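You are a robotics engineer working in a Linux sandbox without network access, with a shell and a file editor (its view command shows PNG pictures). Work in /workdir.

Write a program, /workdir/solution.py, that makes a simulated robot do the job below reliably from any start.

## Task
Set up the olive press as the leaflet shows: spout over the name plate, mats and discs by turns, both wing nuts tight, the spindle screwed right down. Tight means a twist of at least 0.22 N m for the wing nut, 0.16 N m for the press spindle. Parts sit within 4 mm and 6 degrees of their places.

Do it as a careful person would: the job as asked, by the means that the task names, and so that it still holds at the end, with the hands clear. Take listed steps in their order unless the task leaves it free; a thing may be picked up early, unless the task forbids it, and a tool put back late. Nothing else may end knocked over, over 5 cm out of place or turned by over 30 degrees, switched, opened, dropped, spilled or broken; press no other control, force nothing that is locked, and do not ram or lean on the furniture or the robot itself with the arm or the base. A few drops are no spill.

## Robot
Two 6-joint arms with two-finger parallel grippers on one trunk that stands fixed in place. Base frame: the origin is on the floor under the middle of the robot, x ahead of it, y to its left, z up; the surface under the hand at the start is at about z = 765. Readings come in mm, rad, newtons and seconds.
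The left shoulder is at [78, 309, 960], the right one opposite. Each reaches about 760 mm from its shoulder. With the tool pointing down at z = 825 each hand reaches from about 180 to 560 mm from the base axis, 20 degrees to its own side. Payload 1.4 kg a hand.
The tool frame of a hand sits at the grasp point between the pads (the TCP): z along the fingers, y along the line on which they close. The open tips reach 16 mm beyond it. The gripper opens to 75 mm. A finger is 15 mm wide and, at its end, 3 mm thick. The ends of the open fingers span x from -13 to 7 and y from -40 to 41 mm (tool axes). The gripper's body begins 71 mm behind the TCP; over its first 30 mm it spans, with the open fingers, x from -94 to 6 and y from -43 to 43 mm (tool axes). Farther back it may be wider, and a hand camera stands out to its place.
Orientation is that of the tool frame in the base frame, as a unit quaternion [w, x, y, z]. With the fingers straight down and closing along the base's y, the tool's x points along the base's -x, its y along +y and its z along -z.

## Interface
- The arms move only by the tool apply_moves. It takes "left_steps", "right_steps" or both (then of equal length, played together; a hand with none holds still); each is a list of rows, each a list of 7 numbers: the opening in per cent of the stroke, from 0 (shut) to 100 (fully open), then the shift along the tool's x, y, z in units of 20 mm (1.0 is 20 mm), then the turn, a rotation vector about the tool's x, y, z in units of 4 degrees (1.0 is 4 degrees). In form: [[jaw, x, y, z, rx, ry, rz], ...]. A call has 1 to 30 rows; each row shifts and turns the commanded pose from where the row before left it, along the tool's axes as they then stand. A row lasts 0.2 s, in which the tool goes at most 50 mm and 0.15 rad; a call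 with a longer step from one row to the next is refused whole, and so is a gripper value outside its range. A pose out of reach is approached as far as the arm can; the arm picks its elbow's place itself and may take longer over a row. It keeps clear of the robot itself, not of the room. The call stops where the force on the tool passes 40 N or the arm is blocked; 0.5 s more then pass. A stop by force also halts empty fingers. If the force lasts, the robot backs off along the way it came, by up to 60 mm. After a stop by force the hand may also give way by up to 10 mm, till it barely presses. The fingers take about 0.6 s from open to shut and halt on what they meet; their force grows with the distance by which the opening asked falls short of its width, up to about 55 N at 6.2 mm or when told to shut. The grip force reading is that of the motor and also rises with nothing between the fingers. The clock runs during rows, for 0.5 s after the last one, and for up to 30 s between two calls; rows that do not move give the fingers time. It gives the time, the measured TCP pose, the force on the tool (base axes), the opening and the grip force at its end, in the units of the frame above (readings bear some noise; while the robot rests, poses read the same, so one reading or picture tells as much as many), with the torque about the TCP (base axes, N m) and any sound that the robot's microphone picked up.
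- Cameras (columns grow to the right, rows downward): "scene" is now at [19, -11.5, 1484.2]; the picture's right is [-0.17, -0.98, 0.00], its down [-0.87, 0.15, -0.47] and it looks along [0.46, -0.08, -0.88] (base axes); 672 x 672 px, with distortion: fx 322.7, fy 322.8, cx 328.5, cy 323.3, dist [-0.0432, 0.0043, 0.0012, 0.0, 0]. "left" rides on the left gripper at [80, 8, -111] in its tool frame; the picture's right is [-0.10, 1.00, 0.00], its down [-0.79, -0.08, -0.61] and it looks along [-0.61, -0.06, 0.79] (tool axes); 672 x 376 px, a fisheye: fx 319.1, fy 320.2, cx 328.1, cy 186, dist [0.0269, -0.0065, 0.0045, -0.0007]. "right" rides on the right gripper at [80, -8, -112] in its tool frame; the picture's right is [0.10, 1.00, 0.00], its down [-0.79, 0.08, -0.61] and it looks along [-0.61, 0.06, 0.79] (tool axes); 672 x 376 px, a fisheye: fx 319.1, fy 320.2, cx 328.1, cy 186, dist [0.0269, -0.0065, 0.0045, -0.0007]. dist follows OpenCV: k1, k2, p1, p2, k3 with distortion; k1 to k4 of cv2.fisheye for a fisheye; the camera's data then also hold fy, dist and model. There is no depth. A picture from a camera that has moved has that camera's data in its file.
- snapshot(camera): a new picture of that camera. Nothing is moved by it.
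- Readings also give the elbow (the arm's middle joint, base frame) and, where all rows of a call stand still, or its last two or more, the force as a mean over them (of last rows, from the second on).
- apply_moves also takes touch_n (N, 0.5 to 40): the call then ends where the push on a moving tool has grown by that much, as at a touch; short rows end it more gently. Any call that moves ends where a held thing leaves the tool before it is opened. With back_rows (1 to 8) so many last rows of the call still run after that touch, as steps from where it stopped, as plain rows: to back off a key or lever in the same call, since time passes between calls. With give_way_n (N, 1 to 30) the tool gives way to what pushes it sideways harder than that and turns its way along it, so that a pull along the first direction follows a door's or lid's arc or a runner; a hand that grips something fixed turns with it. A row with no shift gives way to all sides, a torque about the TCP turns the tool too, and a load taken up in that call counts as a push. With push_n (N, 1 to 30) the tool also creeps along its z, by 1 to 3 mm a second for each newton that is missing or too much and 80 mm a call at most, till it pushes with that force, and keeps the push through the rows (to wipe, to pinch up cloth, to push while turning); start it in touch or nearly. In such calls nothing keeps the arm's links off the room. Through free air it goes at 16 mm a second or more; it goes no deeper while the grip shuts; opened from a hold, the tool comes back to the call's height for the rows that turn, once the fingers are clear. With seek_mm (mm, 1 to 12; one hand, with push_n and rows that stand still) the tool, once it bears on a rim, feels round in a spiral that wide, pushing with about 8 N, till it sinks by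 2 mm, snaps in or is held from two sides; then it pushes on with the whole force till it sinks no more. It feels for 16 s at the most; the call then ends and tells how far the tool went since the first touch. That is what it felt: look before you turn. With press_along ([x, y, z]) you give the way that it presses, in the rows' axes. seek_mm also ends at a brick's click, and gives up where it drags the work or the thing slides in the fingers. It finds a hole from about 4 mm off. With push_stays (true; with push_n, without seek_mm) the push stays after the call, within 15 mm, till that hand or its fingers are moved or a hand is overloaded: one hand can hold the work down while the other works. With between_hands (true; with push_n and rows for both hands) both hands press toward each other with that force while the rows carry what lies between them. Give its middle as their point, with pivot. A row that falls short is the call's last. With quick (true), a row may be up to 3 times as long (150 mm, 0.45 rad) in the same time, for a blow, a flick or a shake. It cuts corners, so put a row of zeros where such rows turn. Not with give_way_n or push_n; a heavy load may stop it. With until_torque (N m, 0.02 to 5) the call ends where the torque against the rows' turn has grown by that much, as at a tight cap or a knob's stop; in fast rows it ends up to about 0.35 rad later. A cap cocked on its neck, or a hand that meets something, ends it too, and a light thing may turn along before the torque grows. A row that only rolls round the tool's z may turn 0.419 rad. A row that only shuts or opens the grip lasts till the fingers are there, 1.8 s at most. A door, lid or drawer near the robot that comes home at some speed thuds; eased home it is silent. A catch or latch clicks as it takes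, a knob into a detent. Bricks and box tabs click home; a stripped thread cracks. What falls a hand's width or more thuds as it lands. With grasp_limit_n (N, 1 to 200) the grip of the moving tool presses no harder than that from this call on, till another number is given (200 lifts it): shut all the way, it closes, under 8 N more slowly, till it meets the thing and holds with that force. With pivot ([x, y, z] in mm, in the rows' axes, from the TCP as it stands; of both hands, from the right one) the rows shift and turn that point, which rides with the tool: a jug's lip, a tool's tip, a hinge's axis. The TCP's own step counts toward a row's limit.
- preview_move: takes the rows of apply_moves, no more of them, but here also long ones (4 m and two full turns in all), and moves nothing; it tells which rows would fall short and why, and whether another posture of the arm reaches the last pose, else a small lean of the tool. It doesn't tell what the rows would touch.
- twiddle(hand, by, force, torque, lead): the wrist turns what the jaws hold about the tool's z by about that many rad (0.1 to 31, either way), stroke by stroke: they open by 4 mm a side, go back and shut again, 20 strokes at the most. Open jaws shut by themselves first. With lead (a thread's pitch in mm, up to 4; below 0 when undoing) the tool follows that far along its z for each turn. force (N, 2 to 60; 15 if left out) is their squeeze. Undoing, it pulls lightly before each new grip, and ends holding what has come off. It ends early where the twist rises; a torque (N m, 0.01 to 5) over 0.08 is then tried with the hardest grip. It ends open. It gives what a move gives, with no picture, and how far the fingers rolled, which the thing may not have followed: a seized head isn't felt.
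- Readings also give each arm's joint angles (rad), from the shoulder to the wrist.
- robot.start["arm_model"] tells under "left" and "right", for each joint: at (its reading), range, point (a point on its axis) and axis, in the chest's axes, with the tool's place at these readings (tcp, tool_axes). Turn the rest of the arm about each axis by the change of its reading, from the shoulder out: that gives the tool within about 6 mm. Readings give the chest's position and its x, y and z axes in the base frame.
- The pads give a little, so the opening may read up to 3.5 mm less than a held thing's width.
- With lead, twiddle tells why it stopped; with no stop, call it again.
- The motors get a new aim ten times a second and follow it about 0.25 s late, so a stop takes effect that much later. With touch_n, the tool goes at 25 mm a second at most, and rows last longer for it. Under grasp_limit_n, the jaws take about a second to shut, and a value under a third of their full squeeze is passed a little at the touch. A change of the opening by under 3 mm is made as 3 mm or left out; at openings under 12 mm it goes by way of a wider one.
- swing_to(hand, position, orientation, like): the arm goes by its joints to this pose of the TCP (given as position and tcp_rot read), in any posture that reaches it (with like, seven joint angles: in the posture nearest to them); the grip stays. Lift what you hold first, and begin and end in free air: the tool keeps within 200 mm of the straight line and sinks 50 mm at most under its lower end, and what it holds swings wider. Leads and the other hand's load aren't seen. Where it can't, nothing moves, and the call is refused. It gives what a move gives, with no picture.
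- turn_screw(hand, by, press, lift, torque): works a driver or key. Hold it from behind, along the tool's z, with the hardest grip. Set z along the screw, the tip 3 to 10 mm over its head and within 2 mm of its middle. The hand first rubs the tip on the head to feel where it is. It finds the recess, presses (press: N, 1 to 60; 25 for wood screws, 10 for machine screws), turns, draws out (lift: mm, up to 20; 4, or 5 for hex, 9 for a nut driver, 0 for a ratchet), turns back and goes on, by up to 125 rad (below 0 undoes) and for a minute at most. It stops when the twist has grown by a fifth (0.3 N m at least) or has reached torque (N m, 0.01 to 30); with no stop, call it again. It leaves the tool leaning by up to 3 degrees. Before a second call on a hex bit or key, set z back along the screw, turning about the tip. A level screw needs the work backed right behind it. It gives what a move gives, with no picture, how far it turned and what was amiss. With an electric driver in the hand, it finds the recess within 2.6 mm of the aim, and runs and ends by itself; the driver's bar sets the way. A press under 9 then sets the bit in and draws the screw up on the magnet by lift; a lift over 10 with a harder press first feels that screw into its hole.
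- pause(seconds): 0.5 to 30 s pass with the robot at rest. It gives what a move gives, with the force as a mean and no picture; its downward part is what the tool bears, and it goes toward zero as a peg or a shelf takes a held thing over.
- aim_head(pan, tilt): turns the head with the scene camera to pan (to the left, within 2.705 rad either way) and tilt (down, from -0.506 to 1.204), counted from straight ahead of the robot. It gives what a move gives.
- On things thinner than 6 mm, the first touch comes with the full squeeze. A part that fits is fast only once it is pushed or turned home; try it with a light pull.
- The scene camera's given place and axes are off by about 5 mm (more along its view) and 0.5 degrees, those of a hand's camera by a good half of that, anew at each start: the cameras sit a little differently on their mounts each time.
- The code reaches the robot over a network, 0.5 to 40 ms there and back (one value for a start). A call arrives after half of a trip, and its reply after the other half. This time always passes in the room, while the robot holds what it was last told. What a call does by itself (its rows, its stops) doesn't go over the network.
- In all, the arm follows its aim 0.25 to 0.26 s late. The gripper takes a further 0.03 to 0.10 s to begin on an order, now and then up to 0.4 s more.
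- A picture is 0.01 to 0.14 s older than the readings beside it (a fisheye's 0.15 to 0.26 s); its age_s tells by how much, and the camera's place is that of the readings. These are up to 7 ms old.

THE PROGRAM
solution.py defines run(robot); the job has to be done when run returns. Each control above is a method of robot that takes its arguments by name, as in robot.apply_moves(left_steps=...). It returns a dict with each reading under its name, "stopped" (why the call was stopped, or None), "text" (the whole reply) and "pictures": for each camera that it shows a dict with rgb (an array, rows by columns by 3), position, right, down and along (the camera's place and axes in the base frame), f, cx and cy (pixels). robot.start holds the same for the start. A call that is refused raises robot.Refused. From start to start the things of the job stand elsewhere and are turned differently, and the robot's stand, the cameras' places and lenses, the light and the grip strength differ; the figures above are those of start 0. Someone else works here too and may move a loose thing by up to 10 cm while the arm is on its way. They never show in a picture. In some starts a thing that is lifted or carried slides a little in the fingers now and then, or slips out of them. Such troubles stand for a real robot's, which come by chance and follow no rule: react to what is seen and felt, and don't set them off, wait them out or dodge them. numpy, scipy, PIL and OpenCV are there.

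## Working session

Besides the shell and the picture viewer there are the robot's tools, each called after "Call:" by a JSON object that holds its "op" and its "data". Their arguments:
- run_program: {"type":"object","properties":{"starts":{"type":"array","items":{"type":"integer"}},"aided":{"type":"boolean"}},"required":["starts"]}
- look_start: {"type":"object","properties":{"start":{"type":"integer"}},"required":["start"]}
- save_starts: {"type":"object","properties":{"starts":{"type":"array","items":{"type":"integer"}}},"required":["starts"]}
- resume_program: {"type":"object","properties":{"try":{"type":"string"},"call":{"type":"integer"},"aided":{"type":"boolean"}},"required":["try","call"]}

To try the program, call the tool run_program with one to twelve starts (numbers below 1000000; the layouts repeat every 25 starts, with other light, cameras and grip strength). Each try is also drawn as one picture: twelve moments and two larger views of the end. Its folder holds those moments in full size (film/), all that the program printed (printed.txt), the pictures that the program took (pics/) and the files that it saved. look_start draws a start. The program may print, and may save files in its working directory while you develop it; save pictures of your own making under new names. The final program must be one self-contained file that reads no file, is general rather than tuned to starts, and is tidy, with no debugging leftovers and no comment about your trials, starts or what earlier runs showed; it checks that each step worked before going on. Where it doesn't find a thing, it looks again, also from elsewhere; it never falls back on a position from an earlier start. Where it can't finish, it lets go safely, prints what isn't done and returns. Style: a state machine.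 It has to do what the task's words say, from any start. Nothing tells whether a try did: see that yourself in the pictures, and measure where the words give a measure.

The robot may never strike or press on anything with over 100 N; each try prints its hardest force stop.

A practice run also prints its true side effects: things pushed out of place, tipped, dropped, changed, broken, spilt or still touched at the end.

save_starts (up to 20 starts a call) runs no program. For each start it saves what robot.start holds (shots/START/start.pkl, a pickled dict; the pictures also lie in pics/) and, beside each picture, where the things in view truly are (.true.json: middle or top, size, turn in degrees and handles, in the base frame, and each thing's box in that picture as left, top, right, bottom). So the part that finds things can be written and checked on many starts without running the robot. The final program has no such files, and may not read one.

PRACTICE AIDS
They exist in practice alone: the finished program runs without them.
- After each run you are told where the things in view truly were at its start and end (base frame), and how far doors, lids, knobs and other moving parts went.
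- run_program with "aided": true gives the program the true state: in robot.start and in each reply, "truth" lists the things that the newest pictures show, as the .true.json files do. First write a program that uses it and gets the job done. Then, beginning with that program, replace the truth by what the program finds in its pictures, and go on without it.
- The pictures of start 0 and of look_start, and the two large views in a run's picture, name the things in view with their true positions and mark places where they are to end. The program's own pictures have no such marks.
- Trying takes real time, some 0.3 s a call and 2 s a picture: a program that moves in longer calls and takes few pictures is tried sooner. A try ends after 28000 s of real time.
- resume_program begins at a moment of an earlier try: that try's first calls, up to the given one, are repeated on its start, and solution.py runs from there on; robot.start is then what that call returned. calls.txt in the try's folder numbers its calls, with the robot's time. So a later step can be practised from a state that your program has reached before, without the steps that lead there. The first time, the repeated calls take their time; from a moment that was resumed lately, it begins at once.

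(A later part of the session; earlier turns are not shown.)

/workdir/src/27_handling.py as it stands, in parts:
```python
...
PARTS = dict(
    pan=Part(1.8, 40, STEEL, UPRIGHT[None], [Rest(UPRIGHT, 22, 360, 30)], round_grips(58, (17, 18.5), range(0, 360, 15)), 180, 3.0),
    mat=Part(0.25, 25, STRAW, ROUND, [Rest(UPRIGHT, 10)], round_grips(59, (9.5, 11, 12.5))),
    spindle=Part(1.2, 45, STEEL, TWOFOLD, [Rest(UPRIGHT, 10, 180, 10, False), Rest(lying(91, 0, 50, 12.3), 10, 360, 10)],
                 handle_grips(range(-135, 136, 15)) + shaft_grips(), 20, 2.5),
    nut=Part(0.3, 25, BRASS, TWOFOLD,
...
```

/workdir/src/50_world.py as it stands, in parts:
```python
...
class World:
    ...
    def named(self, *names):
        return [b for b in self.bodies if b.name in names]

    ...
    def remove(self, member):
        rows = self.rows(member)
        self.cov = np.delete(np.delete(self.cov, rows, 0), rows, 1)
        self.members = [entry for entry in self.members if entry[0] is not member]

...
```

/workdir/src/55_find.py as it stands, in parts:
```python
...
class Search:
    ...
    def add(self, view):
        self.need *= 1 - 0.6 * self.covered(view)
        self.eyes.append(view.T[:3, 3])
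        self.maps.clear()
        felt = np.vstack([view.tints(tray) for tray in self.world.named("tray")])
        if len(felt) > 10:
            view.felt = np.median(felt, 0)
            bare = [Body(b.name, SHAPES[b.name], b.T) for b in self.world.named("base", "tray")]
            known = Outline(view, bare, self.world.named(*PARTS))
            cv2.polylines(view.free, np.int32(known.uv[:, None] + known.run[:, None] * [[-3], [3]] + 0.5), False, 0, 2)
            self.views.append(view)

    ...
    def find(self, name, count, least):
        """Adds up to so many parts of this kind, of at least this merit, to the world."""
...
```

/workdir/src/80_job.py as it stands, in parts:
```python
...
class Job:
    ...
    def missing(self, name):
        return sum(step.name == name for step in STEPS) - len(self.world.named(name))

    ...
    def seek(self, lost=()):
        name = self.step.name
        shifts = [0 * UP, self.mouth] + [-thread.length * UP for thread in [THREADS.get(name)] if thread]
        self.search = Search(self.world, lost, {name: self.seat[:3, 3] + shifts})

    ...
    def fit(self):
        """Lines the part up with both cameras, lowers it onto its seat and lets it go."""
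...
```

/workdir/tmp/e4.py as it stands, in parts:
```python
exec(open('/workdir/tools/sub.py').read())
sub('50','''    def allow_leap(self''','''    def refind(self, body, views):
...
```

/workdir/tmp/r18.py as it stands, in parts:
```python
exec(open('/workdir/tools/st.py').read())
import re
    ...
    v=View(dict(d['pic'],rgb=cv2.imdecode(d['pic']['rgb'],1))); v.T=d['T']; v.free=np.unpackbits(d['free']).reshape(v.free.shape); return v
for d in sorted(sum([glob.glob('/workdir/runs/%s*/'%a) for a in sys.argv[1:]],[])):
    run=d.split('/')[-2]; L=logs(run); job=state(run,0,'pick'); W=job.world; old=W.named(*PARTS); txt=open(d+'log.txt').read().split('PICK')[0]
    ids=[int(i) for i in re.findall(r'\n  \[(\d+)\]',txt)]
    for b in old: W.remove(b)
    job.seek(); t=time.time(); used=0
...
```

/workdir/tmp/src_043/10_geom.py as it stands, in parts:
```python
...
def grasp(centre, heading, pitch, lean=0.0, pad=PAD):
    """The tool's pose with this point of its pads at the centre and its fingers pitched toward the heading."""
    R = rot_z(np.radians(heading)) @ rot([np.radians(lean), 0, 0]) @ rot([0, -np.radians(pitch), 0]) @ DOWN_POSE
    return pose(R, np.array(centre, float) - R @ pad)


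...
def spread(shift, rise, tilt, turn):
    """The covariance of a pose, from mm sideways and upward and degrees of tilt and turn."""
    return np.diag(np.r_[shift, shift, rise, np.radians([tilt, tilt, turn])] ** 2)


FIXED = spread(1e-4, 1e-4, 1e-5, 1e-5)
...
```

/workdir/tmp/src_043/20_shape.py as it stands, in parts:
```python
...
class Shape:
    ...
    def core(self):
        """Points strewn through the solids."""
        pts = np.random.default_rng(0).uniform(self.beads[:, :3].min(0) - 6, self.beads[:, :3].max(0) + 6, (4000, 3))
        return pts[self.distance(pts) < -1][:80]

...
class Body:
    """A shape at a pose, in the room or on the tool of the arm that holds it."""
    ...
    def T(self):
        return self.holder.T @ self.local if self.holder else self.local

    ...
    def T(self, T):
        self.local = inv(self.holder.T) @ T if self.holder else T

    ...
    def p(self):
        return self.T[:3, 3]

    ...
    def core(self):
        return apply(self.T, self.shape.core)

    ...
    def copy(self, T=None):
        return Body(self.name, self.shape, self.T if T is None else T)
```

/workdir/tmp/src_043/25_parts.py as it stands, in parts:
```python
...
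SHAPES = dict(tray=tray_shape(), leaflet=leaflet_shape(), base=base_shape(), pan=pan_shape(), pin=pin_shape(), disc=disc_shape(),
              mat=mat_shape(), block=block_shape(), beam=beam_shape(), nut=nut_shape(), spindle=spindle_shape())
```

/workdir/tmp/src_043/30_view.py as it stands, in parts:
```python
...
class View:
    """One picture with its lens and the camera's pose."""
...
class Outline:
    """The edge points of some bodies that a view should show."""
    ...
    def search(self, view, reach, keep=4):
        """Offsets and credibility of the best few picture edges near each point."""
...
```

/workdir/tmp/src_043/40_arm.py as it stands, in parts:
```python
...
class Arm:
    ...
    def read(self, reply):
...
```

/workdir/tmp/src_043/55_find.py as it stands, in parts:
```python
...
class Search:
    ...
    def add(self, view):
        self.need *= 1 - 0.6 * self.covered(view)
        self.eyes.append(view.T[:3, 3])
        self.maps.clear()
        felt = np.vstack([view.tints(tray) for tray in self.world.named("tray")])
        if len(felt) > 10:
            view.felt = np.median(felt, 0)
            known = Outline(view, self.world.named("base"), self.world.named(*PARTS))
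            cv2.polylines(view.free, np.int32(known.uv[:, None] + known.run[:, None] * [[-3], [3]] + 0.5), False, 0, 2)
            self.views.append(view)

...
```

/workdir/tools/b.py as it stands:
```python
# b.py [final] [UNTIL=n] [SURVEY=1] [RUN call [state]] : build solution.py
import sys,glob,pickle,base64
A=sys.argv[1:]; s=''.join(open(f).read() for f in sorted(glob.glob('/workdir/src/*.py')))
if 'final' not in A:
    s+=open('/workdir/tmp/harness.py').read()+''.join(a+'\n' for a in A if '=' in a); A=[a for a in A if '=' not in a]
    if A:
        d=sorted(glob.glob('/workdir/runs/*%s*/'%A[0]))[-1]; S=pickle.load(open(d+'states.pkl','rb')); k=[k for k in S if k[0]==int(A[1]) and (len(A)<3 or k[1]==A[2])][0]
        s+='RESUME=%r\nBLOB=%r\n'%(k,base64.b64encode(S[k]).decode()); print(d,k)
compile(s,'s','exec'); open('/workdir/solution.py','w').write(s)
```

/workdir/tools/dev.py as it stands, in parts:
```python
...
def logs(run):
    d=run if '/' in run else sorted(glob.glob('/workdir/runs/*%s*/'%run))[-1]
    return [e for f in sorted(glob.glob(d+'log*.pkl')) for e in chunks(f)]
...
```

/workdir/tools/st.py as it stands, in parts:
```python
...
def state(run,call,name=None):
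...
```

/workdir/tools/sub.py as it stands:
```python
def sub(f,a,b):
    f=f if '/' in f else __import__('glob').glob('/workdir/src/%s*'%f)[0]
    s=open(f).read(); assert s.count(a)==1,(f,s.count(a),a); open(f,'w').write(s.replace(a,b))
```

```bash
cd /workdir; cat > tmp/r19.py <<'E'
exec(open('/workdir/tools/st.py').read())
import re
mode=sys.argv[1]
src=open('/workdir/src/55_find.py').read()
if mode=='nomask': src=src.replace('self.world.named("base", "tray")]\n            known','self.world.named("base")]\n            known')
if mode=='old': src=open('/workdir/tmp/src_043/55_find.py').read()
exec(src)
def V(d):
    v=View(dict(d['pic'],rgb=cv2.imdecode(d['pic']['rgb'],1))); v.T=d['T']; v.free=np.unpackbits(d['free']).reshape(v.free.shape); return v
for d in sorted(sum([glob.glob('/workdir/runs/%s*/'%a) for a in sys.argv[2:]],[])):
    run=d.split('/')[-2]; L=logs(run); job=state(run,0,'pick'); W=job.world; old=W.named(*PARTS); txt=open(d+'log.txt').read().split('PICK')[0]
    ids=[int(i) for i in re.findall(r'\n  \[(\d+)\]',txt)]
    for b in old: W.remove(b)
    job.seek(); t=time.time(); used=0
    for n,i in enumerate(ids):
        v=V(L[i])
        if n in(0,2): tray=min(W.named('tray'),key=lambda b:np.linalg.norm(b.p-v.T[:3,3])); fit(v,[tray.copy()],block_diag(spread(2,2,.5,.5),FIXED))
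        job.search.add(v)
        if n>=3 and any(map(job.missing,PARTS)):
            used=n+1
            for name in PARTS: job.search.find(name,job.missing(name),1)
    r=[]
    for b in old:
        c=min(W.named(b.name),key=lambda c:np.linalg.norm(c.core.mean(0)-b.core.mean(0)),default=None)
        e=(np.linalg.norm(c.core.mean(0)-b.core.mean(0)),np.degrees(np.arccos(min(1,c.T[:3,2]@b.T[:3,2])))) if c else (999,0)
        if e[0]>4 or e[1]>6: r.append('%s %.0fmm %.0fdeg old %s'%(b.name,*e,b.p.round()))
    print(mode,run,'%.0fs'%(time.time()-t),used,ids,r,[n for n in PARTS if job.missing(n)],flush=True)
E
(python tmp/r19.py nomask 041_start157 041_start151 035_start131 > tmp/o1.txt 2>&1 &  python tmp/r19.py old 041_start157 041_start151 035_start131 > tmp/o2.txt 2>&1; wait); cat tmp/o1.txt tmp/o2.txt; head -c 2500 runs/041_start157*/log.txt
```

```text
nomask 035_start131 123s 5 [1, 2, 3, 4, 5] ['block 7mm 1deg old [ 632. -366.  764.]'] []
nomask 041_start151 148s 4 [1, 2, 3, 4] [] []
nomask 041_start157 156s 4 [1, 2, 3, 4] [] []
041_start162 62s 4 4 ['mat 3mm 1deg', 'nut 4mm 2deg', 'beam 4mm 1deg']
041_start166 121s 5 5 []
043_start114 166s 5 5 ['mat 3mm 1deg', 'block 4mm 0deg', 'beam 14mm 0deg', 'spindle 999mm 0deg']
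old 035_start131 122s 5 [1, 2, 3, 4, 5] ['block 7mm 1deg old [ 632. -366.  764.]'] []
old 041_start151 147s 4 [1, 2, 3, 4] [] []
old 041_start157 159s 4 [1, 2, 3, 4] [] []
035_start146 69s 5 5 ['mat 4mm 1deg', 'mat 3mm 2deg', 'mat 148mm 4deg', 'spindle 999mm 0deg']
035_start149 123s 5 5 ['disc 1mm 6deg']
043_start109 146s 4 4 ['mat 4mm 1deg', 'nut 999mm 0deg', 'nut 999mm 0deg', 'disc 139mm 12deg']
0 0s SURVEY pan 
  [1]r base 0.66/61 tray 0.66/105 tray 0.71/102 
  [2]r base 0.56/124 tray 0.59/95 tray 0.76/137 
  [3]l base 0.65/89 tray 0.71/138 tray 0.48/108 
  [4]l base 0.53/137 tray 0.80/138 tray 0.44/96 
16 49s LOCATE pan 
  found pan [341.4 234.4 773.9] y72 t0.4
  found mat [ 425.5 -242.   783.6] y-0 t1.6
  found mat [431.9 124.4 784.4] y2 t2.9
  found mat [533.  231.3 781.4] y-0 t0.2
  found spindle [ 530.4 -254.4  773. ] y100 t1.3
  found nut [ 421.9 -298.5  772.5] y3 t1.9
  found nut [ 461.6 -414.8  773.2] y90 t4.6
  found block [ 526.7 -363.1  773.1] y0 t1.1
  found beam [ 347.9 -356.4  779.8] y1 t1.3
  found disc [435.  225.7 786.6] y0 t1.8
  found disc [537.1 128.5 783.9] y-0 t8.4
  found pin [342.9 114.  773. ] y-0 t0.3
16 520s PICK pan right w58 o66 p35 h56
  [5]r pan 0.78/246 d1.4/0.3 [340.7 233.4 773.4] y72 t0.2 
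  closed 54.7 miss [-0.4  0.2  1.5]
  [6]r pan 0.63/227 d1.5/5.0 [339.8 232.9 791.4] y77 t0.9 
31 583s CARRY pan 
33 597s FIT pan right w56 o64 p36 h-19
  [7]r pan 0.72/227 d1.6/1.4 [512.  -63.1 816.5] y1 t1.0 
  [8]l pan 0.67/82 d0.6/0.2 [512.5 -62.8 816.4] y1 t1.2 
  settle 4  lower True mouth [0.  0.  5.6] from [-0.6  0.9  4. ] to [1.7 1.4 2.6]
47 640s INSPECT pan 
  [9]l pan 0.61/127 d2.8/1.4 [511.  -63.7 797.4] y-1 t0.6 
  [10]r pan 0.75/247 d1.0/1.1 [510.9 -64.6 797. ] y0 t0.3 
49 649s PICK pin right w12 o28 p20 h70
  [11]r pin 0.62/42 d1.0/0.3 [342.8 113.3 772.9] y70 t0.5 
  closed 10.9 miss [-0.3  0.4  0.9]
  [12]r pin 0.72/40 d0.9/0.5 [342.5 111.9 801.3] y69 t0.5 
61 677s CARRY pin 
63 686s FIT pin right w12 o28 p20 h81
  [13]r pin 0.61/40 d1.4/0.1 [508.3 -65.2 816.6] y80 t0.6 
  [14]l pin 0.61/24 d0.4/0.0 [508.2 -65.4 816.3] y80 t0.6 
  settle 4  lower True mouth [ 0.3  0.2 10.2] from [1.6 1.2 5.7] to [-1.1  0.7 -0.5]
78 741s INSPECT pin 
  [15]l pin 0.65/36 d1.4/0.3 [510.4 -65.5 802.2] y-0 t0.3 
  [16]r pin 0.74/44 d0.5/0.2 [510.7 -65.6 801.8] y-0 t0.5 
80 746s PICK mat right w59 o75 p15 h80
  [17]r mat 0.83/161 d0.4/0.5 [ 425.1 -242.4  784.7] y80 t0.9 
  closed 58.1 miss [ 0.2 -0.7  0.3]
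  [18]r mat 0.78/154 d0.5/0.4 [ 424.5 -242.1  809.1] y80 t1.0 
94 781s CARRY mat 
96 796s FIT mat right w60 o68 p15 h11
  [19]r mat 0.71/153 d3.5/0.9 [508.4 -67.1 886.7] y9 t0.8  pin 0.60/14 [ 0.4 -1.5]
  [20]l mat 0.45/33 d0.8/0.1 [507.8 -67.2 887.1] y9 t0.9  pin 0.65/39 [ 0.7 -1.1]
  settle 4  lower True mouth [ 0.7 -1.1 59.8] from [-0.1 -0.2  3. ] to [-0.1 -1.1 -2.2]
115 868s INSPECT mat 
  [21]l mat 0.58/78 d2.4/1.7 [511.5 -65.9
```

```bash
cd /workdir; pkill -u agent -f tmp/r18.py; python - <<'E'
exec(open('/workdir/tools/sub.py').read())
sub('55','''            bare = [Body(b.name, SHAPES[b.name], b.T) for b in self.world.named("base", "tray")]
            known = Outline(view, bare, self.world.named(*PARTS))
''','''            known = Outline(view, self.world.named("base"), self.world.named(*PARTS))
''')
E
diff -r tmp/src_043 src; cat tmp/r7.py
```

```text
diff -r tmp/src_043/27_handling.py src/27_handling.py
41c41
<     return [Grip(tipped(0, face, 10) @ grasp((0, y, z), 90, pitch), width, cost + (y / 45) ** 2 + 0.02 * abs(pitch - 20))
---
>     return [Grip(tipped(0, face, 10) @ grasp((0, y, z), 90, pitch), width, cost + (y / 45) ** 2 + 0.02 * abs(pitch - 20) + 3 * (pitch < -30))
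43c43
<             for y in range(-80, 81, 20) for pitch in range(-30, 81, 10)]
---
>             for y in range(-80, 81, 20) for pitch in range(-40, 81, 10)]
52c52,53
<     return [Grip(grasp((0, 0, 15), 90, pitch, pad=pad), 41, 8 + cost) for pitch in range(60, 301, 10) for pad, cost in SHALLOW]
---
>     return [Grip(grasp((0, 0, 15), heading, pitch, pad=pad), width, 9 + cost)
>             for heading, width in ((90, 41), (75, 40), (105, 40)) for pitch in range(30, 331, 10) for pad, cost in SHALLOW]
64c65
<     return [Grip(grasp((0, 0, z), 90 + aside, pitch, pad=(0, 0, 8)), 15, 2 + 0.03 * abs(abs(pitch) - 90) + 0.03 * abs(aside))
---
>     return [Grip(grasp((0, 0, z), 90 + aside, pitch, pad=(0, 0, depth)), 15, cost + 0.03 * (abs(abs(pitch) - 90) + abs(aside)))
66c67
<             for aside in range(-30, 31, 15)]
---
>             for aside in range(-30, 31, 15) for depth, cost in ((8, 2), (10, 7))]
75c76,78
<     nut=Part(0.3, 25, BRASS, TWOFOLD, [Rest(UPRIGHT, 4, 180, 15), Rest(lying(95, 0, 6, 9.5), 6, 360, 15)],
---
>     nut=Part(0.3, 25, BRASS, TWOFOLD,
>              [Rest(UPRIGHT, 4, 180, 15), Rest(lying(30, 0, 0, 5.5), 8, 360, 30), Rest(lying(126, 0, 11, 7.5), 5, 360, 15),
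>               *[Rest(lying(92, 0, 6, 9.5) @ turned(np.radians(roll)), 5, 360, 15, not roll) for roll in (0, 20, -20)]],
83c86,87
<              [Rest(UPRIGHT, 12, steady=False), Rest(lying(0, 90, PIN_LENGTH / 2, 6), 20, 180, 10)], pin_grips()))
---
>              [Rest(UPRIGHT, 12, steady=False), Rest(lying(0, 90, PIN_LENGTH / 2, 6), 20, 180, 10),
>               Rest(lying(0, 106, PIN_LENGTH / 2, 15.5), 22, 360, 10, False)], pin_grips()))
diff -r tmp/src_043/50_world.py src/50_world.py
131a132,142
>     def refind(self, body, views):
>         """Seeks a held part all over the plane of the pads, in both arms' pictures at once."""
>         others, shifts = self.others(body), range(-15, 16, 5)
>         slips = [pose(rot([0, a, 0]), (x, 0, z)) for a in np.radians(range(-24, 25, 6)) for x in shifts for z in shifts]
>         best = likeliest(views.values(), [body.copy(body.holder.T @ slip @ body.local) for slip in slips], others)
>         if evidence_for(views.values(), best, others) > 1.3 * max(evidence_for(views.values(), body, others), 5) + 3:
>             body.T = best.T
>             self.add(body, slippage(body.local, 2.0))
>             for arm, view in views.items():
>                 self.absorb(arm, view, [body])
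> 
diff -r tmp/src_043/55_find.py src/55_find.py
71c71
<         centres = [c for c in centres if np.linalg.norm(c - view.T[:3, 3]) < 450
---
>         centres = [c for c in [*centres, *self.perches.get(name, ())] if np.linalg.norm(c - view.T[:3, 3]) < 450
77c77
<         yield from ((b.T, upright.evidence, LOOSE) for b in self.lost if b.name == name)
---
>         yield from ((b.T, upright.evidence, LOOSE) for b in self.lost[-1:] if b.name == name)
104a105,108
>     def trust(self, body):
>         """Sinks each time that a find at this place has come to nothing."""
>         return 0.6 ** sum(np.linalg.norm(body.core.mean(0) - b.core.mean(0)) < 15 for b in self.lost)
> 
114c118
<         for merit, cov, body in sorted(found, key=lambda f: -f[0]):
---
>         for merit, cov, body in sorted(found, key=lambda f: -f[0] * self.trust(f[2])):
116c120
<             if count and merit > least and Room(others).bears(body):
---
>             if count and merit > least and Room(self.world.others(*self.world.named("leaflet"))).bears(body):
diff -r tmp/src_043/65_moves.py src/65_moves.py
15c15
< def effort(arm, tools):
---
> def effort(arm, tools, stretch=0.0):
19c19
<     return np.where(ease > 1, np.maximum(24 - ease, 0) ** 2 / 45 + wariness, np.inf)
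---
>     return np.where(ease + stretch > 1, np.maximum(24 - ease, 0) ** 2 / 45 + np.maximum(6 - ease, 0) + wariness, np.inf)
27c27
<     """A pose in which a part lies or is to lie, and the cost there of each arm, grip and equal turn of the part."""
---
>     """A pose in which a part lies or is to lie, and the cost there of each arm, grip and equal turn of the part.
29c29,32
<     def __init__(self, arms, room, body, grips, turns, rises, swing=0):
---
>     The fingers may graze things, and the arm may stretch beyond its usual margin, by so many mm.
>     """
> 
>     def __init__(self, arms, room, body, grips, turns, rises, swing=0, graze=0.0, stretch=0.0):
30a34
>         self.graze, self.stretch = graze, stretch
37c41
<         self.floor = tightness(lowest - TABLE)
---
>         self.floor = tightness(lowest - TABLE + graze)
39c43
<         self.cost = np.array([effort(arm, np.array([self.tools, *self.stations[2:]])).max(0) + common for arm in arms])
---
>         self.cost = np.array([effort(arm, np.array([self.tools, *self.stations[2:]]), stretch).max(0) + common for arm in arms])
54,55c58,60
<             if tightness(carried) + detour + risk < best[0] and effort(arm, backs[-1]) < np.inf:
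<                 cost = tightness(min(carried, *[self.room.hand_gap(back, hold.opening) for back in backs])) + detour + risk
---
>             if tightness(carried + self.graze) + detour + risk < best[0] and effort(arm, backs[-1], self.stretch) < np.inf:
>                 gap = min(carried, *[self.room.hand_gap(back, hold.opening) for back in backs])
>                 cost = tightness(gap + self.graze) + detour + risk
105c110
< def plan_move(world, body, seat=None, rises=None):
---
> def plan_move(world, body, seat=None, rises=None, graze=0.0):
110c115
<     start = Berth(arms, room, body, grips, part.turns, (0, lift_height(room, body)))
---
>     start = Berth(arms, room, body, grips, part.turns, (0, lift_height(room, body)), graze=graze)
129c134,138
<     goal = Berth(arms, room, body.copy(seat), grips, ROUND if threaded else part.turns, rises, FIRST_TURN * threaded)
---
>     goal = Berth(arms, room, body.copy(seat), grips, ROUND if threaded else part.turns, rises, FIRST_TURN * threaded,
>                  stretch=2.0 * bool(body.holder))
>     if body.name == "nut":
>         # Held by the ends of its wings, a nut is hidden from the other camera and tips at the first touch.
>         goal.cost[:, [grip.width > 30 for grip in grips]] += 70
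134c143
<     return cost, chain
---
>     return (cost, chain) if chain or graze or body.holder else plan_move(world, body, seat, rises, 2.5)
diff -r tmp/src_043/80_job.py src/80_job.py
15c15
<         self.base, self.fitted = None, []
---
>         self.base, self.fitted, self.lost = None, [], []
93c93
<         """Forgets where a part is and begins a search round its last place."""
---
>         """Forgets where a part is and begins a search round the places where it was lost."""
97c97,98
<         self.seek([body])
---
>         self.lost.append(body)
>         self.seek(self.lost)
112a114
>         return self.view
132a135
>         self.lost.clear()
270c273
<         self.watch(arm, 1.0)
---
>         self.watch(arm)
275c278,279
<         if not self.look(arm).confirms(self.part):
---
>         tipping = self.part.name == "nut" and tilt_of(self.part.T) > 15
>         if tipping or not self.look(arm).confirms(self.part):
287,288c291,293
<             self.watch(arm, 1.0)
<             self.look(arm.other)
---
>             views = {arm: self.watch(arm), arm.other: self.look(arm.other)}
>             if not all(view.confirms(body, 0.45) for view in views.values()):
>                 self.world.refind(body, views)
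exec(open('/workdir/tools/st.py').read())
for d in sorted(glob.glob('/workdir/runs/%s_*/'%sys.argv[1])):
    run=d.split('/')[-2]; S=pickle.load(open(d+'states.pkl','rb')); n=0
    for k in S:
        if k[1]!='pick': continue
        job=state(run,k[0],'pick'); h=job.hold; old=job.part.T@h.turn@h.grip.T; t=time.time()
        c,legs=job.plan(job.part); t=time.time()-t
        if not legs: print(run,k,'NONE'); continue
        g=legs[0][0][1]; new=job.part.T@g.turn@g.grip.T
        if not np.allclose(old,new,atol=1e-3) or g.arm is not h.arm or t>8: print(run,k[0],job.part.name,'%.0fs'%t,desc(legs[0][0][0],h),'->',round(c),[(desc(*a),desc(*b),int(b[1].grip.T[1,3]),round(tilt_of(b[0].body.T))) for a,b in legs],flush=True)
```

```bash
cd /workdir; cat src/27_handling.py src/60_plan.py
```

```text
# ------------------------------------------------------------------ how each part lies and is held

Grip = collections.namedtuple("Grip", "T width cost firmness", defaults=(0.0, 0.0))
Rest = collections.namedtuple("Rest", "T evidence period step steady", defaults=(1, 1, True))
Part = collections.namedtuple("Part", "weight squeeze tint turns rests grips twist reluctance", defaults=(0, 0.0))
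Thread = collections.namedtuple("Thread", "lead length torque grips")
Step = collections.namedtuple("Step", "name y z onto mouth drop", defaults=(0.0,))

ROUND, TWOFOLD = headings(0, 360, 10), headings(0, 360, 180)
SHALLOW = ((PAD, 0.0), ((1.0, 0.0, 9.5), 2.0), ((4.0, 0.0, 10.5), 4.0))
# Colours beside the felt's, as logarithms of red over green and green over blue, and how far each may be off.
STEEL, WOOD, STRAW, BRASS = (-0.01, -0.05, 0.13, 0.17), (0.22, 0.27, 0.15, 0.22), (0.15, 0.25, 0.13, 0.17), (0.26, 0.7, 0.18, 0.32)


def tipped(about_x, about_y, middle):
    """The turn of a part about a point of its axis, in degrees."""
    return raised(pose(rot(np.radians([about_x, about_y, 0]))) @ pose(p=-middle * UP), middle)


def lying(about_x, about_y, middle, height):
    return raised(tipped(about_x, about_y, middle), height - middle)


def round_grips(width, heights, ways=(0,)):
    return [Grip(grasp((0, 0, z), heading, pitch), width, 0.5 * abs(z - heights[0]) + 0.05 * pitch)
            for z in heights for heading in ways for pitch in range(0, 51, 5)]


def pin_grips():
    return [Grip(grasp((0, 0, 52), 0, pitch, pad=pad), 12, cost + 0.04 * pitch)
            for pitch in range(20, 101, 5) for pad, cost in SHALLOW]


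def block_grips():
    return round_grips(55.5, (14,)) + [Grip(grasp((0, 0, 12), 0, pitch), 55.5, 3) for pitch in range(60, 360, 10)]


def beam_grips():
    return [Grip(tipped(0, face, 10) @ grasp((0, y, z), 90, pitch), width, cost + (y / 45) ** 2 + 0.02 * abs(pitch - 20) + 3 * (pitch < -30))
            for face, z, width, cost in ((0, 12, 32, 0), (0, 16, 32, 3), (90, 14, 20, 2), (180, 12, 32, 0), (270, 14, 20, 2))
            for y in range(-80, 81, 20) for pitch in range(-40, 81, 10)]


def nut_grips(pitches, ends_cost):
    return [Grip(grasp((0, 0, z), heading, pitch), width, cost + 0.05 * abs(pitch), firmness) for pitch in pitches
            for z, heading, width, cost, firmness in ((12, 22.5, 19.5, 0, 0.7), (12, -22.5, 19.5, 0, 1), (16.5, 90, 41, ends_cost, 0))]


def fallen_nut_grips():
    return [Grip(grasp((0, 0, 15), heading, pitch, pad=pad), width, 9 + cost)
            for heading, width in ((90, 41), (75, 40), (105, 40)) for pitch in range(30, 331, 10) for pad, cost in SHALLOW]


def handle_grips(leans):
    hub = [Grip(grasp((0, 0, 52), heading, pitch), 24, 0.1 * abs(heading) + 0.04 * abs(pitch), 1)
           for heading in (0, 15, -15) for pitch in range(-10, 56, 5)]
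    clear_of_hub = ((24, -20), (24, -10), (24, 0), (24, 10), (26, 20), (28, 30), (-28, 10), (-26, 20), (-24, 30), (-24, 40), (-24, 50))
    return hub + [Grip(grasp((x, 0, HANDLE_Z), 0, pitch, lean, (-1, 0, 8.5)), 12, 2 + 0.02 * abs(pitch) + 0.02 * abs(lean))
                  for x, pitch in clear_of_hub for lean in leans]


def shaft_grips():
    return [Grip(grasp((0, 0, z), 90 + aside, pitch, pad=(0, 0, depth)), 15, cost + 0.03 * (abs(abs(pitch) - 90) + abs(aside)))
            for pitch, z in ((80, 15), (90, 17.5), (100, 21), (110, 24), (120, 25), (-70, 27), (-80, 29), (-90, 31), (-100, 29))
            for aside in range(-30, 31, 15) for depth, cost in ((8, 2), (10, 7))]


UPRIGHT = np.eye(4)
PARTS = dict(
    pan=Part(1.8, 40, STEEL, UPRIGHT[None], [Rest(UPRIGHT, 22, 360, 30)], round_grips(58, (17, 18.5), range(0, 360, 15)), 180, 3.0),
    mat=Part(0.25, 25, STRAW, ROUND, [Rest(UPRIGHT, 10)], round_grips(59, (9.5, 11, 12.5))),
    spindle=Part(1.2, 45, STEEL, TWOFOLD, [Rest(UPRIGHT, 10, 180, 10, False), Rest(lying(91, 0, 50, 12.3), 10, 360, 10)],
                 handle_grips(range(-135, 136, 15)) + shaft_grips(), 20, 2.5),
    nut=Part(0.3, 25, BRASS, TWOFOLD,
             [Rest(UPRIGHT, 4, 180, 15), Rest(lying(30, 0, 0, 5.5), 8, 360, 30), Rest(lying(126, 0, 11, 7.5), 5, 360, 15),
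              *[Rest(lying(92, 0, 6, 9.5) @ turned(np.radians(roll)), 5, 360, 15, not roll) for roll in (0, 20, -20)]],
             nut_grips(range(-10, 51, 5), 8) + fallen_nut_grips(), 0, 0.7),
    block=Part(0.6, 30, WOOD, ROUND, [Rest(UPRIGHT, 7), Rest(tipped(0, 180, 13), 8), Rest(lying(0, 90, 13, 27.5), 14, 360, 15)],
               block_grips()),
    beam=Part(1.0, 50, WOOD, TWOFOLD,
              [Rest(UPRIGHT, 16, 180, 5), Rest(lying(0, 90, 10, 16), 16, 360, 5), Rest(tipped(0, 180, 10), 16, 180, 5)], beam_grips()),
    disc=Part(1.0, 30, STEEL, ROUND, [Rest(UPRIGHT, 7)], round_grips(59, (5, 7, 8, 9, 10, 11))),
    pin=Part(0.5, 50, STEEL, np.vstack([ROUND, ROUND @ tipped(180, 0, PIN_LENGTH / 2)]),
             [Rest(UPRIGHT, 12, steady=False), Rest(lying(0, 90, PIN_LENGTH / 2, 6), 20, 180, 10),
              Rest(lying(0, 106, PIN_LENGTH / 2, 15.5), 22, 360, 10, False)], pin_grips()))
THREADS = dict(nut=Thread(1.5, 9.0, 0.48, nut_grips(range(20, 56, 5), 0)), spindle=Thread(4.6, 25.0, 0.42, handle_grips(range(-60, 61, 15))))

# The leaflet's order: each part's seat over the base, the thing that it goes onto, the height of that one's mouth,
# and how far over its seat the part is let go.
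STEPS = (Step("pan", 0, 32.4, "base", 38), Step("pin", 0, 35.9, "pan", PAN_PLATFORM),
         Step("mat", 0, 46.4, "pin", PIN_LENGTH, 2), Step("disc", 0, 59.4, "pin", PIN_LENGTH, 6),
         Step("mat", 0, 64.4, "pin", PIN_LENGTH, 2), Step("disc", 0, 77.4, "pin", PIN_LENGTH, 6),
         Step("mat", 0, 82.4, "pin", PIN_LENGTH, 2), Step("block", 0, 95.4, "pin", PIN_LENGTH),
         Step("beam", 0, POST_SHOULDER, "base", POST_TOP), Step("nut", POST_Y, 161, "base", POST_TOP),
         Step("nut", -POST_Y, 161, "base", POST_TOP), Step("spindle", 0, 146.5, "beam", 20))


# ------------------------------------------------------------------ planning

# Ways out of a tight place: so many steps straight up, then on in this direction.
EXITS = [(0, UP)] + [(lift, unit([np.cos(a), np.sin(a), rise]))
                     for lift, rise in ((0, 1.5), (0, 0.5), (3, 0.3)) for a in np.radians([180, 140, 220, 100, 260, 0])]


class Room:
    """Things to keep clear of."""

    def __init__(self, bodies):
        self.bodies = [(b.shape, inv(b.T)) for b in bodies]
        self.beads = np.vstack([np.c_[apply(b.T, b.shape.beads[:, :3]), b.shape.beads[:, 3]] for b in bodies])
        corners = [apply(b.T, b.shape.beads[:, :3]) for b in bodies]
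        self.bounds = [(c.min(0) - 40, c.max(0) + 40) for c in corners]

    def distances(self, pts, radius=0.0):
        gap = np.minimum(pts[:, 2] - TABLE, 30.0 + radius)
        for (shape, back), (lo, hi) in zip(self.bodies, self.bounds):
            near = np.all((pts > lo) & (pts < hi), 1)
            if near.any():
                gap[near] = np.minimum(gap[near], shape.distance(apply(back, pts[near])))
        return gap - radius

    def distance(self, pts, radius=0.0):
        return self.distances(pts, radius).min()

    def hand_gap(self, T, opening):
        hull = hull_at(round(opening))
        local = (self.beads[:, :3] - T[:3, 3]) @ T[:3, :3]
        near = (local[:, 2] < 50) & (np.abs(local[:, 1]) < 95) & (np.abs(local[:, 0]) < 135)
        return min(self.distance(apply(T, hull.corners)), np.min(hull.distance(local[near]) - self.beads[near, 3], initial=30.0))

    def load_gap(self, shape, T):
        local = (self.beads[:, :3] - T[:3, 3]) @ T[:3, :3]
        near = np.all((local > shape.beads[:, :3].min(0) - 35) & (local < shape.beads[:, :3].max(0) + 35), 1)
        return min(self.distance(apply(T, shape.beads[:, :3]), shape.beads[:, 3]),
                   np.min(shape.distance(local[near]) - self.beads[near, 3], initial=30.0))

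    def bears(self, body):
        """Whether a body may rest as it lies: not inside anything, but on something."""
        return np.mean(self.distances(body.core) < 0) < 0.25 and self.load_gap(body.shape, raised(body.T, -8)) < 1

    def gap(self, arm, q):
        """The least distance from the arm at these joint angles, with its load, to anything."""
        T, points = arm.true_pose(q), arm_frames(arm.hand, q)[1]
        links = np.array([points[3], points[4], 0.7 * points[3] + 0.3 * points[2]])
        gap = min(self.hand_gap(T, arm.opening), self.distance(links, 38.0))
        return min(gap, self.load_gap(arm.held.shape, T @ arm.grip)) if arm.held else gap


def route(arm, room, goal):
    """Legs of joint angles that take the arm to the goal pose with room to spare."""
    ends = [(arm.goal, arm.aim), (arm.joints(goal)[0], goal)]
    floors = [min(room.gap(arm, q), 6.0) - 1.0 for q, _ in ends]

    def clear(postures, most):
        for q in postures:
            beyond = [np.linalg.norm((arm.true_pose(q) - T)[:3, 3]) - 70 for _, T in ends]
            if room.gap(arm, q) < min(most, *[f if d < 0 else max(f, 0) + 0.2 * d for f, d in zip(floors, beyond)]):
                return False
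        return True

    def between(a, b):
        steps = np.linspace(0, 1, int(np.abs((b - a) * [550, 500, 400, 250, 200, 150]).max() / 14) + 3)[1:-1]
        return (a + s * (b - a) for s in sorted(steps, key=lambda s: (s * 7.3) % 1))

    def exits(q, T, most):
        found = [[q]]
        for lift, way in EXITS:
            leg = [q]
            for k in range(1, 17):
                step, spare = arm.joints(moved(T, 15 * (min(k, lift) * UP + max(k - lift, 0) * way)))
                if ease_of(step, spare) < -2.5 * (k < 4) or not clear([step], most):
                    break
                leg = leg + [step]
                if k in (3, 6, 9, 12, 16) and k > lift:
                    found.append(leg)
        return found

    for most in (22.0, 10.0):
        if clear(between(ends[0][0], ends[1][0]), most):
            return [arm.goal], ends[1][0], []
        pairs = sorted(itertools.product(*[exits(q, T, most) for q, T in ends]), key=lambda pair: len(pair[0]) + len(pair[1]))
        for out, back in pairs:
            if clear(between(out[-1], back[-1]), most):
                return out, back[-1], back[-2::-1]
    raise Setback("no free way for the " + arm.hand + " arm")


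def sweep(a, b):
    """Joint angles from a to b, slow at both ends."""
    s = np.linspace(0, 1, int(np.abs(b - a).max() * 13) + 3)[1:]
    return list(a + (s - 0.1 * np.sin(2 * np.pi * s))[:, None] * (b - a))


def travel(arm, room, goal):
    out, over, back = route(arm, room, goal)
    postures = out[1:] + sweep(out[-1], over) + back
    arm.restate()
    arm.trim = np.zeros(6)
    arm.follow(postures + postures[-1:])


def vantages(arm, room, target, eyes):
    """Tool poses with the camera at the workable ones of these places and the target beside or below the fingers."""
    for eye in eyes:
        best = (0.0, None)
        for heading, pitch in itertools.product(range(-90, 91, 10), (0, 10, 20, 30, 40)):
            R = grasp((0, 0, 0), heading, pitch)[:3, :3]
            T = pose(R, eye - R @ arm.mount[:3, 3])
            x, y, z = unit(apply(inv(T @ arm.mount), target))
            across, below = np.degrees(np.arctan2([abs(x), -y], z))
            freedom = min(max(across - 28, below - 6), 50 - across, 27 - below, below + 12)
            if freedom > 2 and ease_of(*joints_for(arm.hand, T)) > 8:
                q, spare = arm.joints(T)
                score = min(freedom, 9) + 0.2 * min(ease_of(q, spare), 25)
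                if score > best[0] and ease_of(q, spare) > 0 and room.gap(arm, q) > 25:
                    best = (score, T)
        if best[1] is not None:
            yield best[1]


def around(target, bearing, rise, distance):
    bearing, rise = np.radians([bearing, rise])
    return target + distance * np.array([np.cos(bearing) * np.cos(rise), np.sin(bearing) * np.cos(rise), np.sin(rise)])
```

```bash
cd /workdir; python - <<'E'
exec(open('/workdir/tools/sub.py').read())
sub('27','''grasp((0, y, z), 90, pitch), width, cost + (y / 45) ** 2 + 0.02 * abs(pitch - 20) + 3 * (pitch < -30))
''','''grasp((0, y, z), 90, pitch), width,
                 cost + (y / 45) ** 2 + 0.02 * abs(pitch - 20) + 3 * (pitch < -30))
''')
E
(timeout 560 python tmp/r7.py 041 > tmp/o3.txt 2>&1 & timeout 560 python tmp/r7.py 035 > tmp/o4.txt 2>&1; wait); cat tmp/o3.txt tmp/o4.txt | cut -c1-220
```

```text
041_start155 302 beam 0s r w32 p27 h-87 -> 23 [('r w32 p37 h-87', 'r w32 p39 h90', 45, 0)]
041_start155 320 beam 1s r w32 p32 h-29 -> 33 [('r w32 p42 h-29', 'r w32 p39 h90', 25, 0)]
041_start162 312 beam 0s l w32 p56 h-65 -> 30 [('r w32 p41 h50', 'r w32 p29 h90', 44, 0)]
041_start162 317 beam 0s l w32 p56 h-65 -> 30 [('r w32 p41 h50', 'r w32 p29 h90', 44, 0)]
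041_start166 279 beam 0s r w32 p31 h66 -> 23 [('r w32 p41 h69', 'r w32 p39 h90', 45, 0)]
041_start166 351 beam 1s r w32 p32 h-29 -> 32 [('r w32 p42 h-29', 'r w32 p39 h90', 25, 0)]
035_start131 635 nut 1s r w41 p27 h-105 -> 27 [('r w19 p2 h-123', 'r w19 p0 h0', 0, 0), ('r w19 p25 h22', 'r w19 p24 h42', 0, 0)]
035_start137 289 beam 0s r w32 p29 h1 -> 28 [('r w32 p40 h51', 'r w32 p29 h89', 44, 0)]
```

```bash
cd /workdir; cat src/65_moves.py src/70_skills.py
```

```text
# ------------------------------------------------------------------ choosing arms and grips

STAND_OFF, HOVER, FIRST_TURN = 40.0, 12.0, 60


class Hold(collections.namedtuple("Hold", "arm grip turn opening way")):
    """How a part is taken, and the way, in the tool's axes, by which the open fingers leave it."""

    def back(self, T, distance=STAND_OFF):
        return T @ pose(p=distance * self.way)


def effort(arm, tools, stretch=0.0):
    """The cost of tool poses near the arm's limits or like those at which something went wrong."""
    ease = ease_of(*arm.joints(tools))
    wariness = sum(6 * np.exp(-np.sum((tools - T) ** 2 @ [12, 12, 12, 70.0 ** -2], -1)) for T in arm.mishaps)
    return np.where(ease + stretch > 1, np.maximum(24 - ease, 0) ** 2 / 45 + np.maximum(6 - ease, 0) + wariness, np.inf)


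def tightness(gap):
    return np.where(gap > 0.2, 0.5 * np.maximum(4 - gap, 0) ** 2, np.inf)


class Berth:
    """A pose in which a part lies or is to lie, and the cost there of each arm, grip and equal turn of the part.

    The fingers may graze things, and the arm may stretch beyond its usual margin, by so many mm.
    """

    def __init__(self, arms, room, body, grips, turns, rises, swing=0, graze=0.0, stretch=0.0):
        self.arms, self.room, self.body, self.grips, self.turns, self.rises = arms, room, body, grips, turns, rises
        self.graze, self.stretch = graze, stretch
        held = turns @ np.array([grip.T for grip in grips])[:, None]
        self.tools = raised(body.T @ held, rises[0])
        self.stations = [raised(body.T @ held, dz) for dz in np.linspace(*rises, 4)[1:]]
        self.stations += [body.T @ turn @ held for turn in headings(-swing, 0, 20)]
        lowest = self.tools[..., 2, 3] + np.array([(T[:, 2, :3] @ hull_at(round(grip.width) + 8).corners.T).min(1)
                                                   for T, grip in zip(self.tools, grips)])
        self.floor = tightness(lowest - TABLE + graze)
        common = np.array([grip.cost for grip in grips])[:, None] + 12 * self.tools[..., 2, 1] ** 2 + self.floor
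        self.cost = np.array([effort(arm, np.array([self.tools, *self.stations[2:]]), stretch).max(0) + common for arm in arms])
        self.holds = {}

    def check(self, index):
        """Adds to one cost what nearness to other things costs; tells whether that was known already."""
        if index in self.holds:
            return True
        arm, grip, turn, T = self.arms[index[0]], self.grips[index[1]], self.turns[index[2]], self.tools[index[1:]]
        carried = min(self.room.hand_gap(station[index[1:]], grip.width) for station in [self.tools, *self.stations])
        part = Room([self.body.copy(T @ inv(grip.T))])
        best = (np.inf, None)
        ways = (unit(T[2, :3] * [1, 0, 1]), 0.0), (-UP, 0.5)
        for (way, detour), (spare, risk) in itertools.product(ways, ((16, 0.0), (8, 1.0))):
            hold = Hold(arm, grip, turn, min(grip.width + spare, STROKE), way)
            backs = [hold.back(T, d) for d in (0, 8, 20, STAND_OFF)]
            if tightness(carried + self.graze) + detour + risk < best[0] and effort(arm, backs[-1], self.stretch) < np.inf:
                gap = min(carried, *[self.room.hand_gap(back, hold.opening) for back in backs])
                cost = tightness(gap + self.graze) + detour + risk
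                if cost < best[0] and min(part.hand_gap(back, hold.opening) for back in backs) > 0.2:
                    best = (cost, hold)
        self.cost[index] += best[0] - self.floor[index[1:]] - 1.0
        self.holds[index] = best[1]
        return False


def cheapest_chain(berths, legs):
    """The cost and the legs of the best way to take a part from the first berth to the second, by way of others."""
    table = np.array([berth.cost.min(2).ravel() for berth in berths])
    while True:
        reached, came = np.r_[0.0, np.full(len(berths) - 1, np.inf)], {}
        for _ in range(legs):
            lifted = reached[:, None] + table
            total = lifted.min(0) + table + 12.0
            for i in np.flatnonzero(total.min(1) < reached - 1e-6):
                k = total[i].argmin()
                reached[i], came[i] = total[i, k], (lifted[:, k].argmin(), k)
        chain, known, i = [], True, 1
        while i in came:
            source, k = came[i]
            leg = []
            for j in (source, i):
                a, g = divmod(k, len(berths[j].grips))
                index = (a, g, berths[j].cost[a, g].argmin())
                known &= berths[j].check(index)
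                table[j, k] = berths[j].cost[a, g].min()
                leg.append((berths[j], berths[j].holds[index]))
            chain, i = [leg] + chain, source
        if known:
            return reached[1], chain


def free_spots(world, room):
    """Places between the trays and on them that lie farthest from everything."""
    rims = np.vstack([apply(b.T, b.shape.beads[:, :3])[:, :2] for b in world.named("tray", "base")])
    spots = np.array(tiles(rims.min(0), rims.max(0), 15))
    spots = spots[Delaunay(rims).find_simplex(spots[:, None, :2] + [(-40, 0), (40, 0), (0, -40), (0, 40)]).min(1) >= 0]
    clearance = np.array([np.linalg.norm(room.beads[:, :2] - spot[:2], axis=1).min() for spot in spots])
    for _ in range(3):
        spot = spots[clearance.argmax()]
        clearance[np.linalg.norm(spots - spot, axis=1) < 50] = 0
        yield spot + FELT * UP * (room.distance(spot[None] + 4 * UP) < 0)


def lift_height(room, body):
    return next((dz for dz in range(25, 110, 5) if room.load_gap(body.shape, raised(body.T, dz)) > 10), 110)


def plan_move(world, body, seat=None, rises=None, graze=0.0):
    """The cost of bringing a part to its seat, or without one to a free spot, and the legs of the way."""
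    part, arms = PARTS[body.name], world.arms
    room = Room(world.others(body) + [TRUNK])
    grips = part.grips + ([Grip(inv(body.local), body.holder.opening + 2)] if body.holder else [])
    start = Berth(arms, room, body, grips, part.turns, (0, lift_height(room, body)), graze=graze)
    if body.holder:
        index = (arms.index(body.holder), len(grips) - 1, 0)
        start.cost[:] = np.inf
        start.cost[index], start.holds[index] = 0.0, None

    def relays(drop):
        stays = [body.copy(moved(T, spot)) for spot in free_spots(world, room) for rest in part.rests if rest.steady
                 for T in headings(0, rest.period, 20, rest.T)]
        return [Berth(arms, room, stay, grips, part.turns, (drop, drop + 30))
                for stay in stays if room.load_gap(stay.shape, raised(stay.T, 6)) > 4]

    if seat is None:
        for drop in (0, 6, 15, 35):
            plans = [plan for relay in relays(drop) for plan in [cheapest_chain([start, relay], 1)] if plan[1]]
            if plans:
                return min(plans, key=lambda plan: plan[0])
        return np.inf, []
    threaded = body.name in THREADS
    goal = Berth(arms, room, body.copy(seat), grips, ROUND if threaded else part.turns, rises, FIRST_TURN * threaded,
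                 stretch=2.0 * bool(body.holder))
    if body.name == "nut":
        # Held by the ends of its wings, a nut is hidden from the other camera and tips at the first touch.
        goal.cost[:, [grip.width > 30 for grip in grips]] += 70
    cost, chain = cheapest_chain([start, goal], 1)
    for drop, good_enough in ((0, 30), (15, np.inf), (35, np.inf)):
        if cost >= good_enough:
            cost, chain = cheapest_chain([start, goal, *relays(drop)], 3)
    return (cost, chain) if chain or graze or body.holder else plan_move(world, body, seat, rises, 2.5)


def plan_stroke(berth, yaw, handicap):
    """The holds at both ends of the longest clockwise stroke for a nut or the spindle, and its angle."""
    steps = len(ROUND)
    firsts = [int(np.ceil(np.degrees(yaw) / 10)) + half for half in (0, steps // 2)]
    order = (np.array(firsts)[:, None] - np.arange(16)) % steps
    extra = np.array([[handicap(arm, grip) for grip in berth.grips] for arm in berth.arms])
    while True:
        mean = np.cumsum(berth.cost[:, :, order], 3) / np.arange(1, 17)
        worth = 10.0 * np.arange(16) - 6 * mean - extra[:, :, None, None] - np.where(np.arange(16) < 3, np.inf, 0)
        a, g, half, n = np.unravel_index(worth.argmax(), worth.shape)
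        if worth.max() == -np.inf:
            raise Setback("no hold to turn the %s by" % berth.body.name)
        if all([berth.check((a, g, i)) for i in order[half, :n + 1]]):
            first, last = (berth.holds[a, g, order[half, i]] for i in (0, n))
            return first._replace(turn=TWOFOLD[half]), last, 10 * n - (-np.degrees(yaw)) % 10


# ------------------------------------------------------------------ what the hands do

def close_on(hold, T, squeeze):
    """Takes the open fingers from their stand-off to the tool pose T and shuts them on the part."""
    arm = hold.arm
    arm.settle(hold.back(T, 18), within=1.2, tries=2)
    arm.line(T, 4.0, shake=0.6)
    if np.linalg.norm(arm.miss(T)) > 1.5:
        arm.settle(T, within=1.2, tries=2)
    if np.linalg.norm(arm.miss(T)) > 4.5:
        raise Setback("something is in the fingers' way")
    arm.set_jaws(0, grasp_limit_n=squeeze)
    if not hold.grip.width - 6 < arm.opening < hold.grip.width + 3:
        raise Setback("the fingers shut to %.0f mm, not %.0f" % (arm.opening, hold.grip.width))


def pose_in_fingers(arm, body, grip):
    """The part's pose on the tool once the pads have centred it and turned it square to them."""
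    x = difference(inv(arm.T) @ body.T @ grip.T, np.eye(4))
    return nudged(np.eye(4), x * [1, 0, 1, 0, 1, 0]) @ inv(grip.T)


def let_go(hold):
    arm = hold.arm
    arm.jaw = float(hold.opening)
    arm.relax()
    arm.follow([arm.goal] * 4)
    if arm.opening < hold.opening - 4:
        arm.follow([arm.goal] * 4)
    arm.trace(list(itertools.takewhile(arm.reaches, [hold.back(arm.aim, d) for d in np.arange(5, STAND_OFF + 1, 5)])))


def wind(arm, axis, degrees, lead, step=5.0, **how):
    """Takes the tool clockwise round an upright axis and down along the thread."""
    start = moved(arm.aim, -axis)
    angles = np.linspace(0, degrees, int(abs(degrees) / step) + 2)[1:]
    arm.trace([turned(-np.radians(a), axis - UP * lead * a / 360) @ start for a in angles], **how)


def lower_into(arm, seated, mouth):
    """Lowers the held part from a mouth, given as a shift from the tool pose at its seat; tells whether it went down."""
    depth = mouth[2]
    for sunk in [3.0, *np.arange(7.0, depth - 2, 9.0), max(depth + 1, 7.0)]:
        shift = np.r_[mouth[:2] * np.clip((11 - sunk) / 8, 0, 1), depth - sunk]
        arm.line(moved(seated, shift), 3.0, shake=0.6)
        if arm.miss(seated)[2] - max(shift[2], 0) > 3.3:
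            arm.line(moved(seated, shift - 2 * UP), shake=1.0)
            if arm.miss(seated)[2] - max(shift[2], 0) > 3.3:
                return False
    return True


def start_thread(arm, lead):
    """Turns the held nut or spindle onto its thread; tells by a light pull whether it has caught."""
    wind(arm, arm.held.p, FIRST_TURN, lead, press=2.0, shake=0.6)
    arm.relax()
    before = arm.aim
    arm.line(raised(before, 13), 3.0, shake=1.0)
    caught = arm.miss(before)[2] < 5.5
    if caught:
        arm.line(before)
    return caught


def run_down(arm, axis, degrees, lead):
    """Turns the nut or the spindle in one go; tells whether it ran freely all the way."""
    with contextlib.suppress(Interrupted):
        wind(arm, axis, degrees, lead, until_torque=0.2)
        return True
    return False


def tighten(arm, axis, degrees, torque):
    """Turns on with the hardest grip; tells whether, within that angle, the twist was reached or began to pry the jaws open."""
    arm.set_jaws(0, grasp_limit_n=200)
    shut, twist = arm.opening, 0.0
    while twist < (0.8 * torque if arm.opening > shut + 1.5 else torque):
        if degrees < 1:
            return False
        step = min(np.clip(15 * (torque - twist), 2, 4), degrees)
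        wind(arm, axis, step, 0, 2.0)
        arm.follow([arm.goal] * 3)
        degrees, twist = degrees - step, arm.torque[2]
    return True
```

```bash
cd /workdir; cp -r src tmp/src_044; python tools/b.py; tail -5 solution.py | cut -c1-150; grep -n "^CHAOS\|^UNTIL" solution.py; df -h /workdir | tail -1; du -sh runs
```

```text
        except Halt: pass
        except Exception: traceback.print_exc(file=f); traceback.print_exc(file=out)
    pickle.dump(hit,open('cover.pkl','wb')); print(open('log.txt').read().strip().split('\n')[-1][:100])
    R.log and R.flush(); pickle.dump(states,open('states.pkl','wb'))
def VIEWPIC(robot): return dict(rgb=np.zeros((376,672,3)),f=319,cx=328,cy=186,model='fisheye',dist=[.027,0,0,0],right=[1,0,0],down=[0,1,0],along=[0,0,
/dev/vda        252G  9.1G   73G  12% /
7.6G	runs
```

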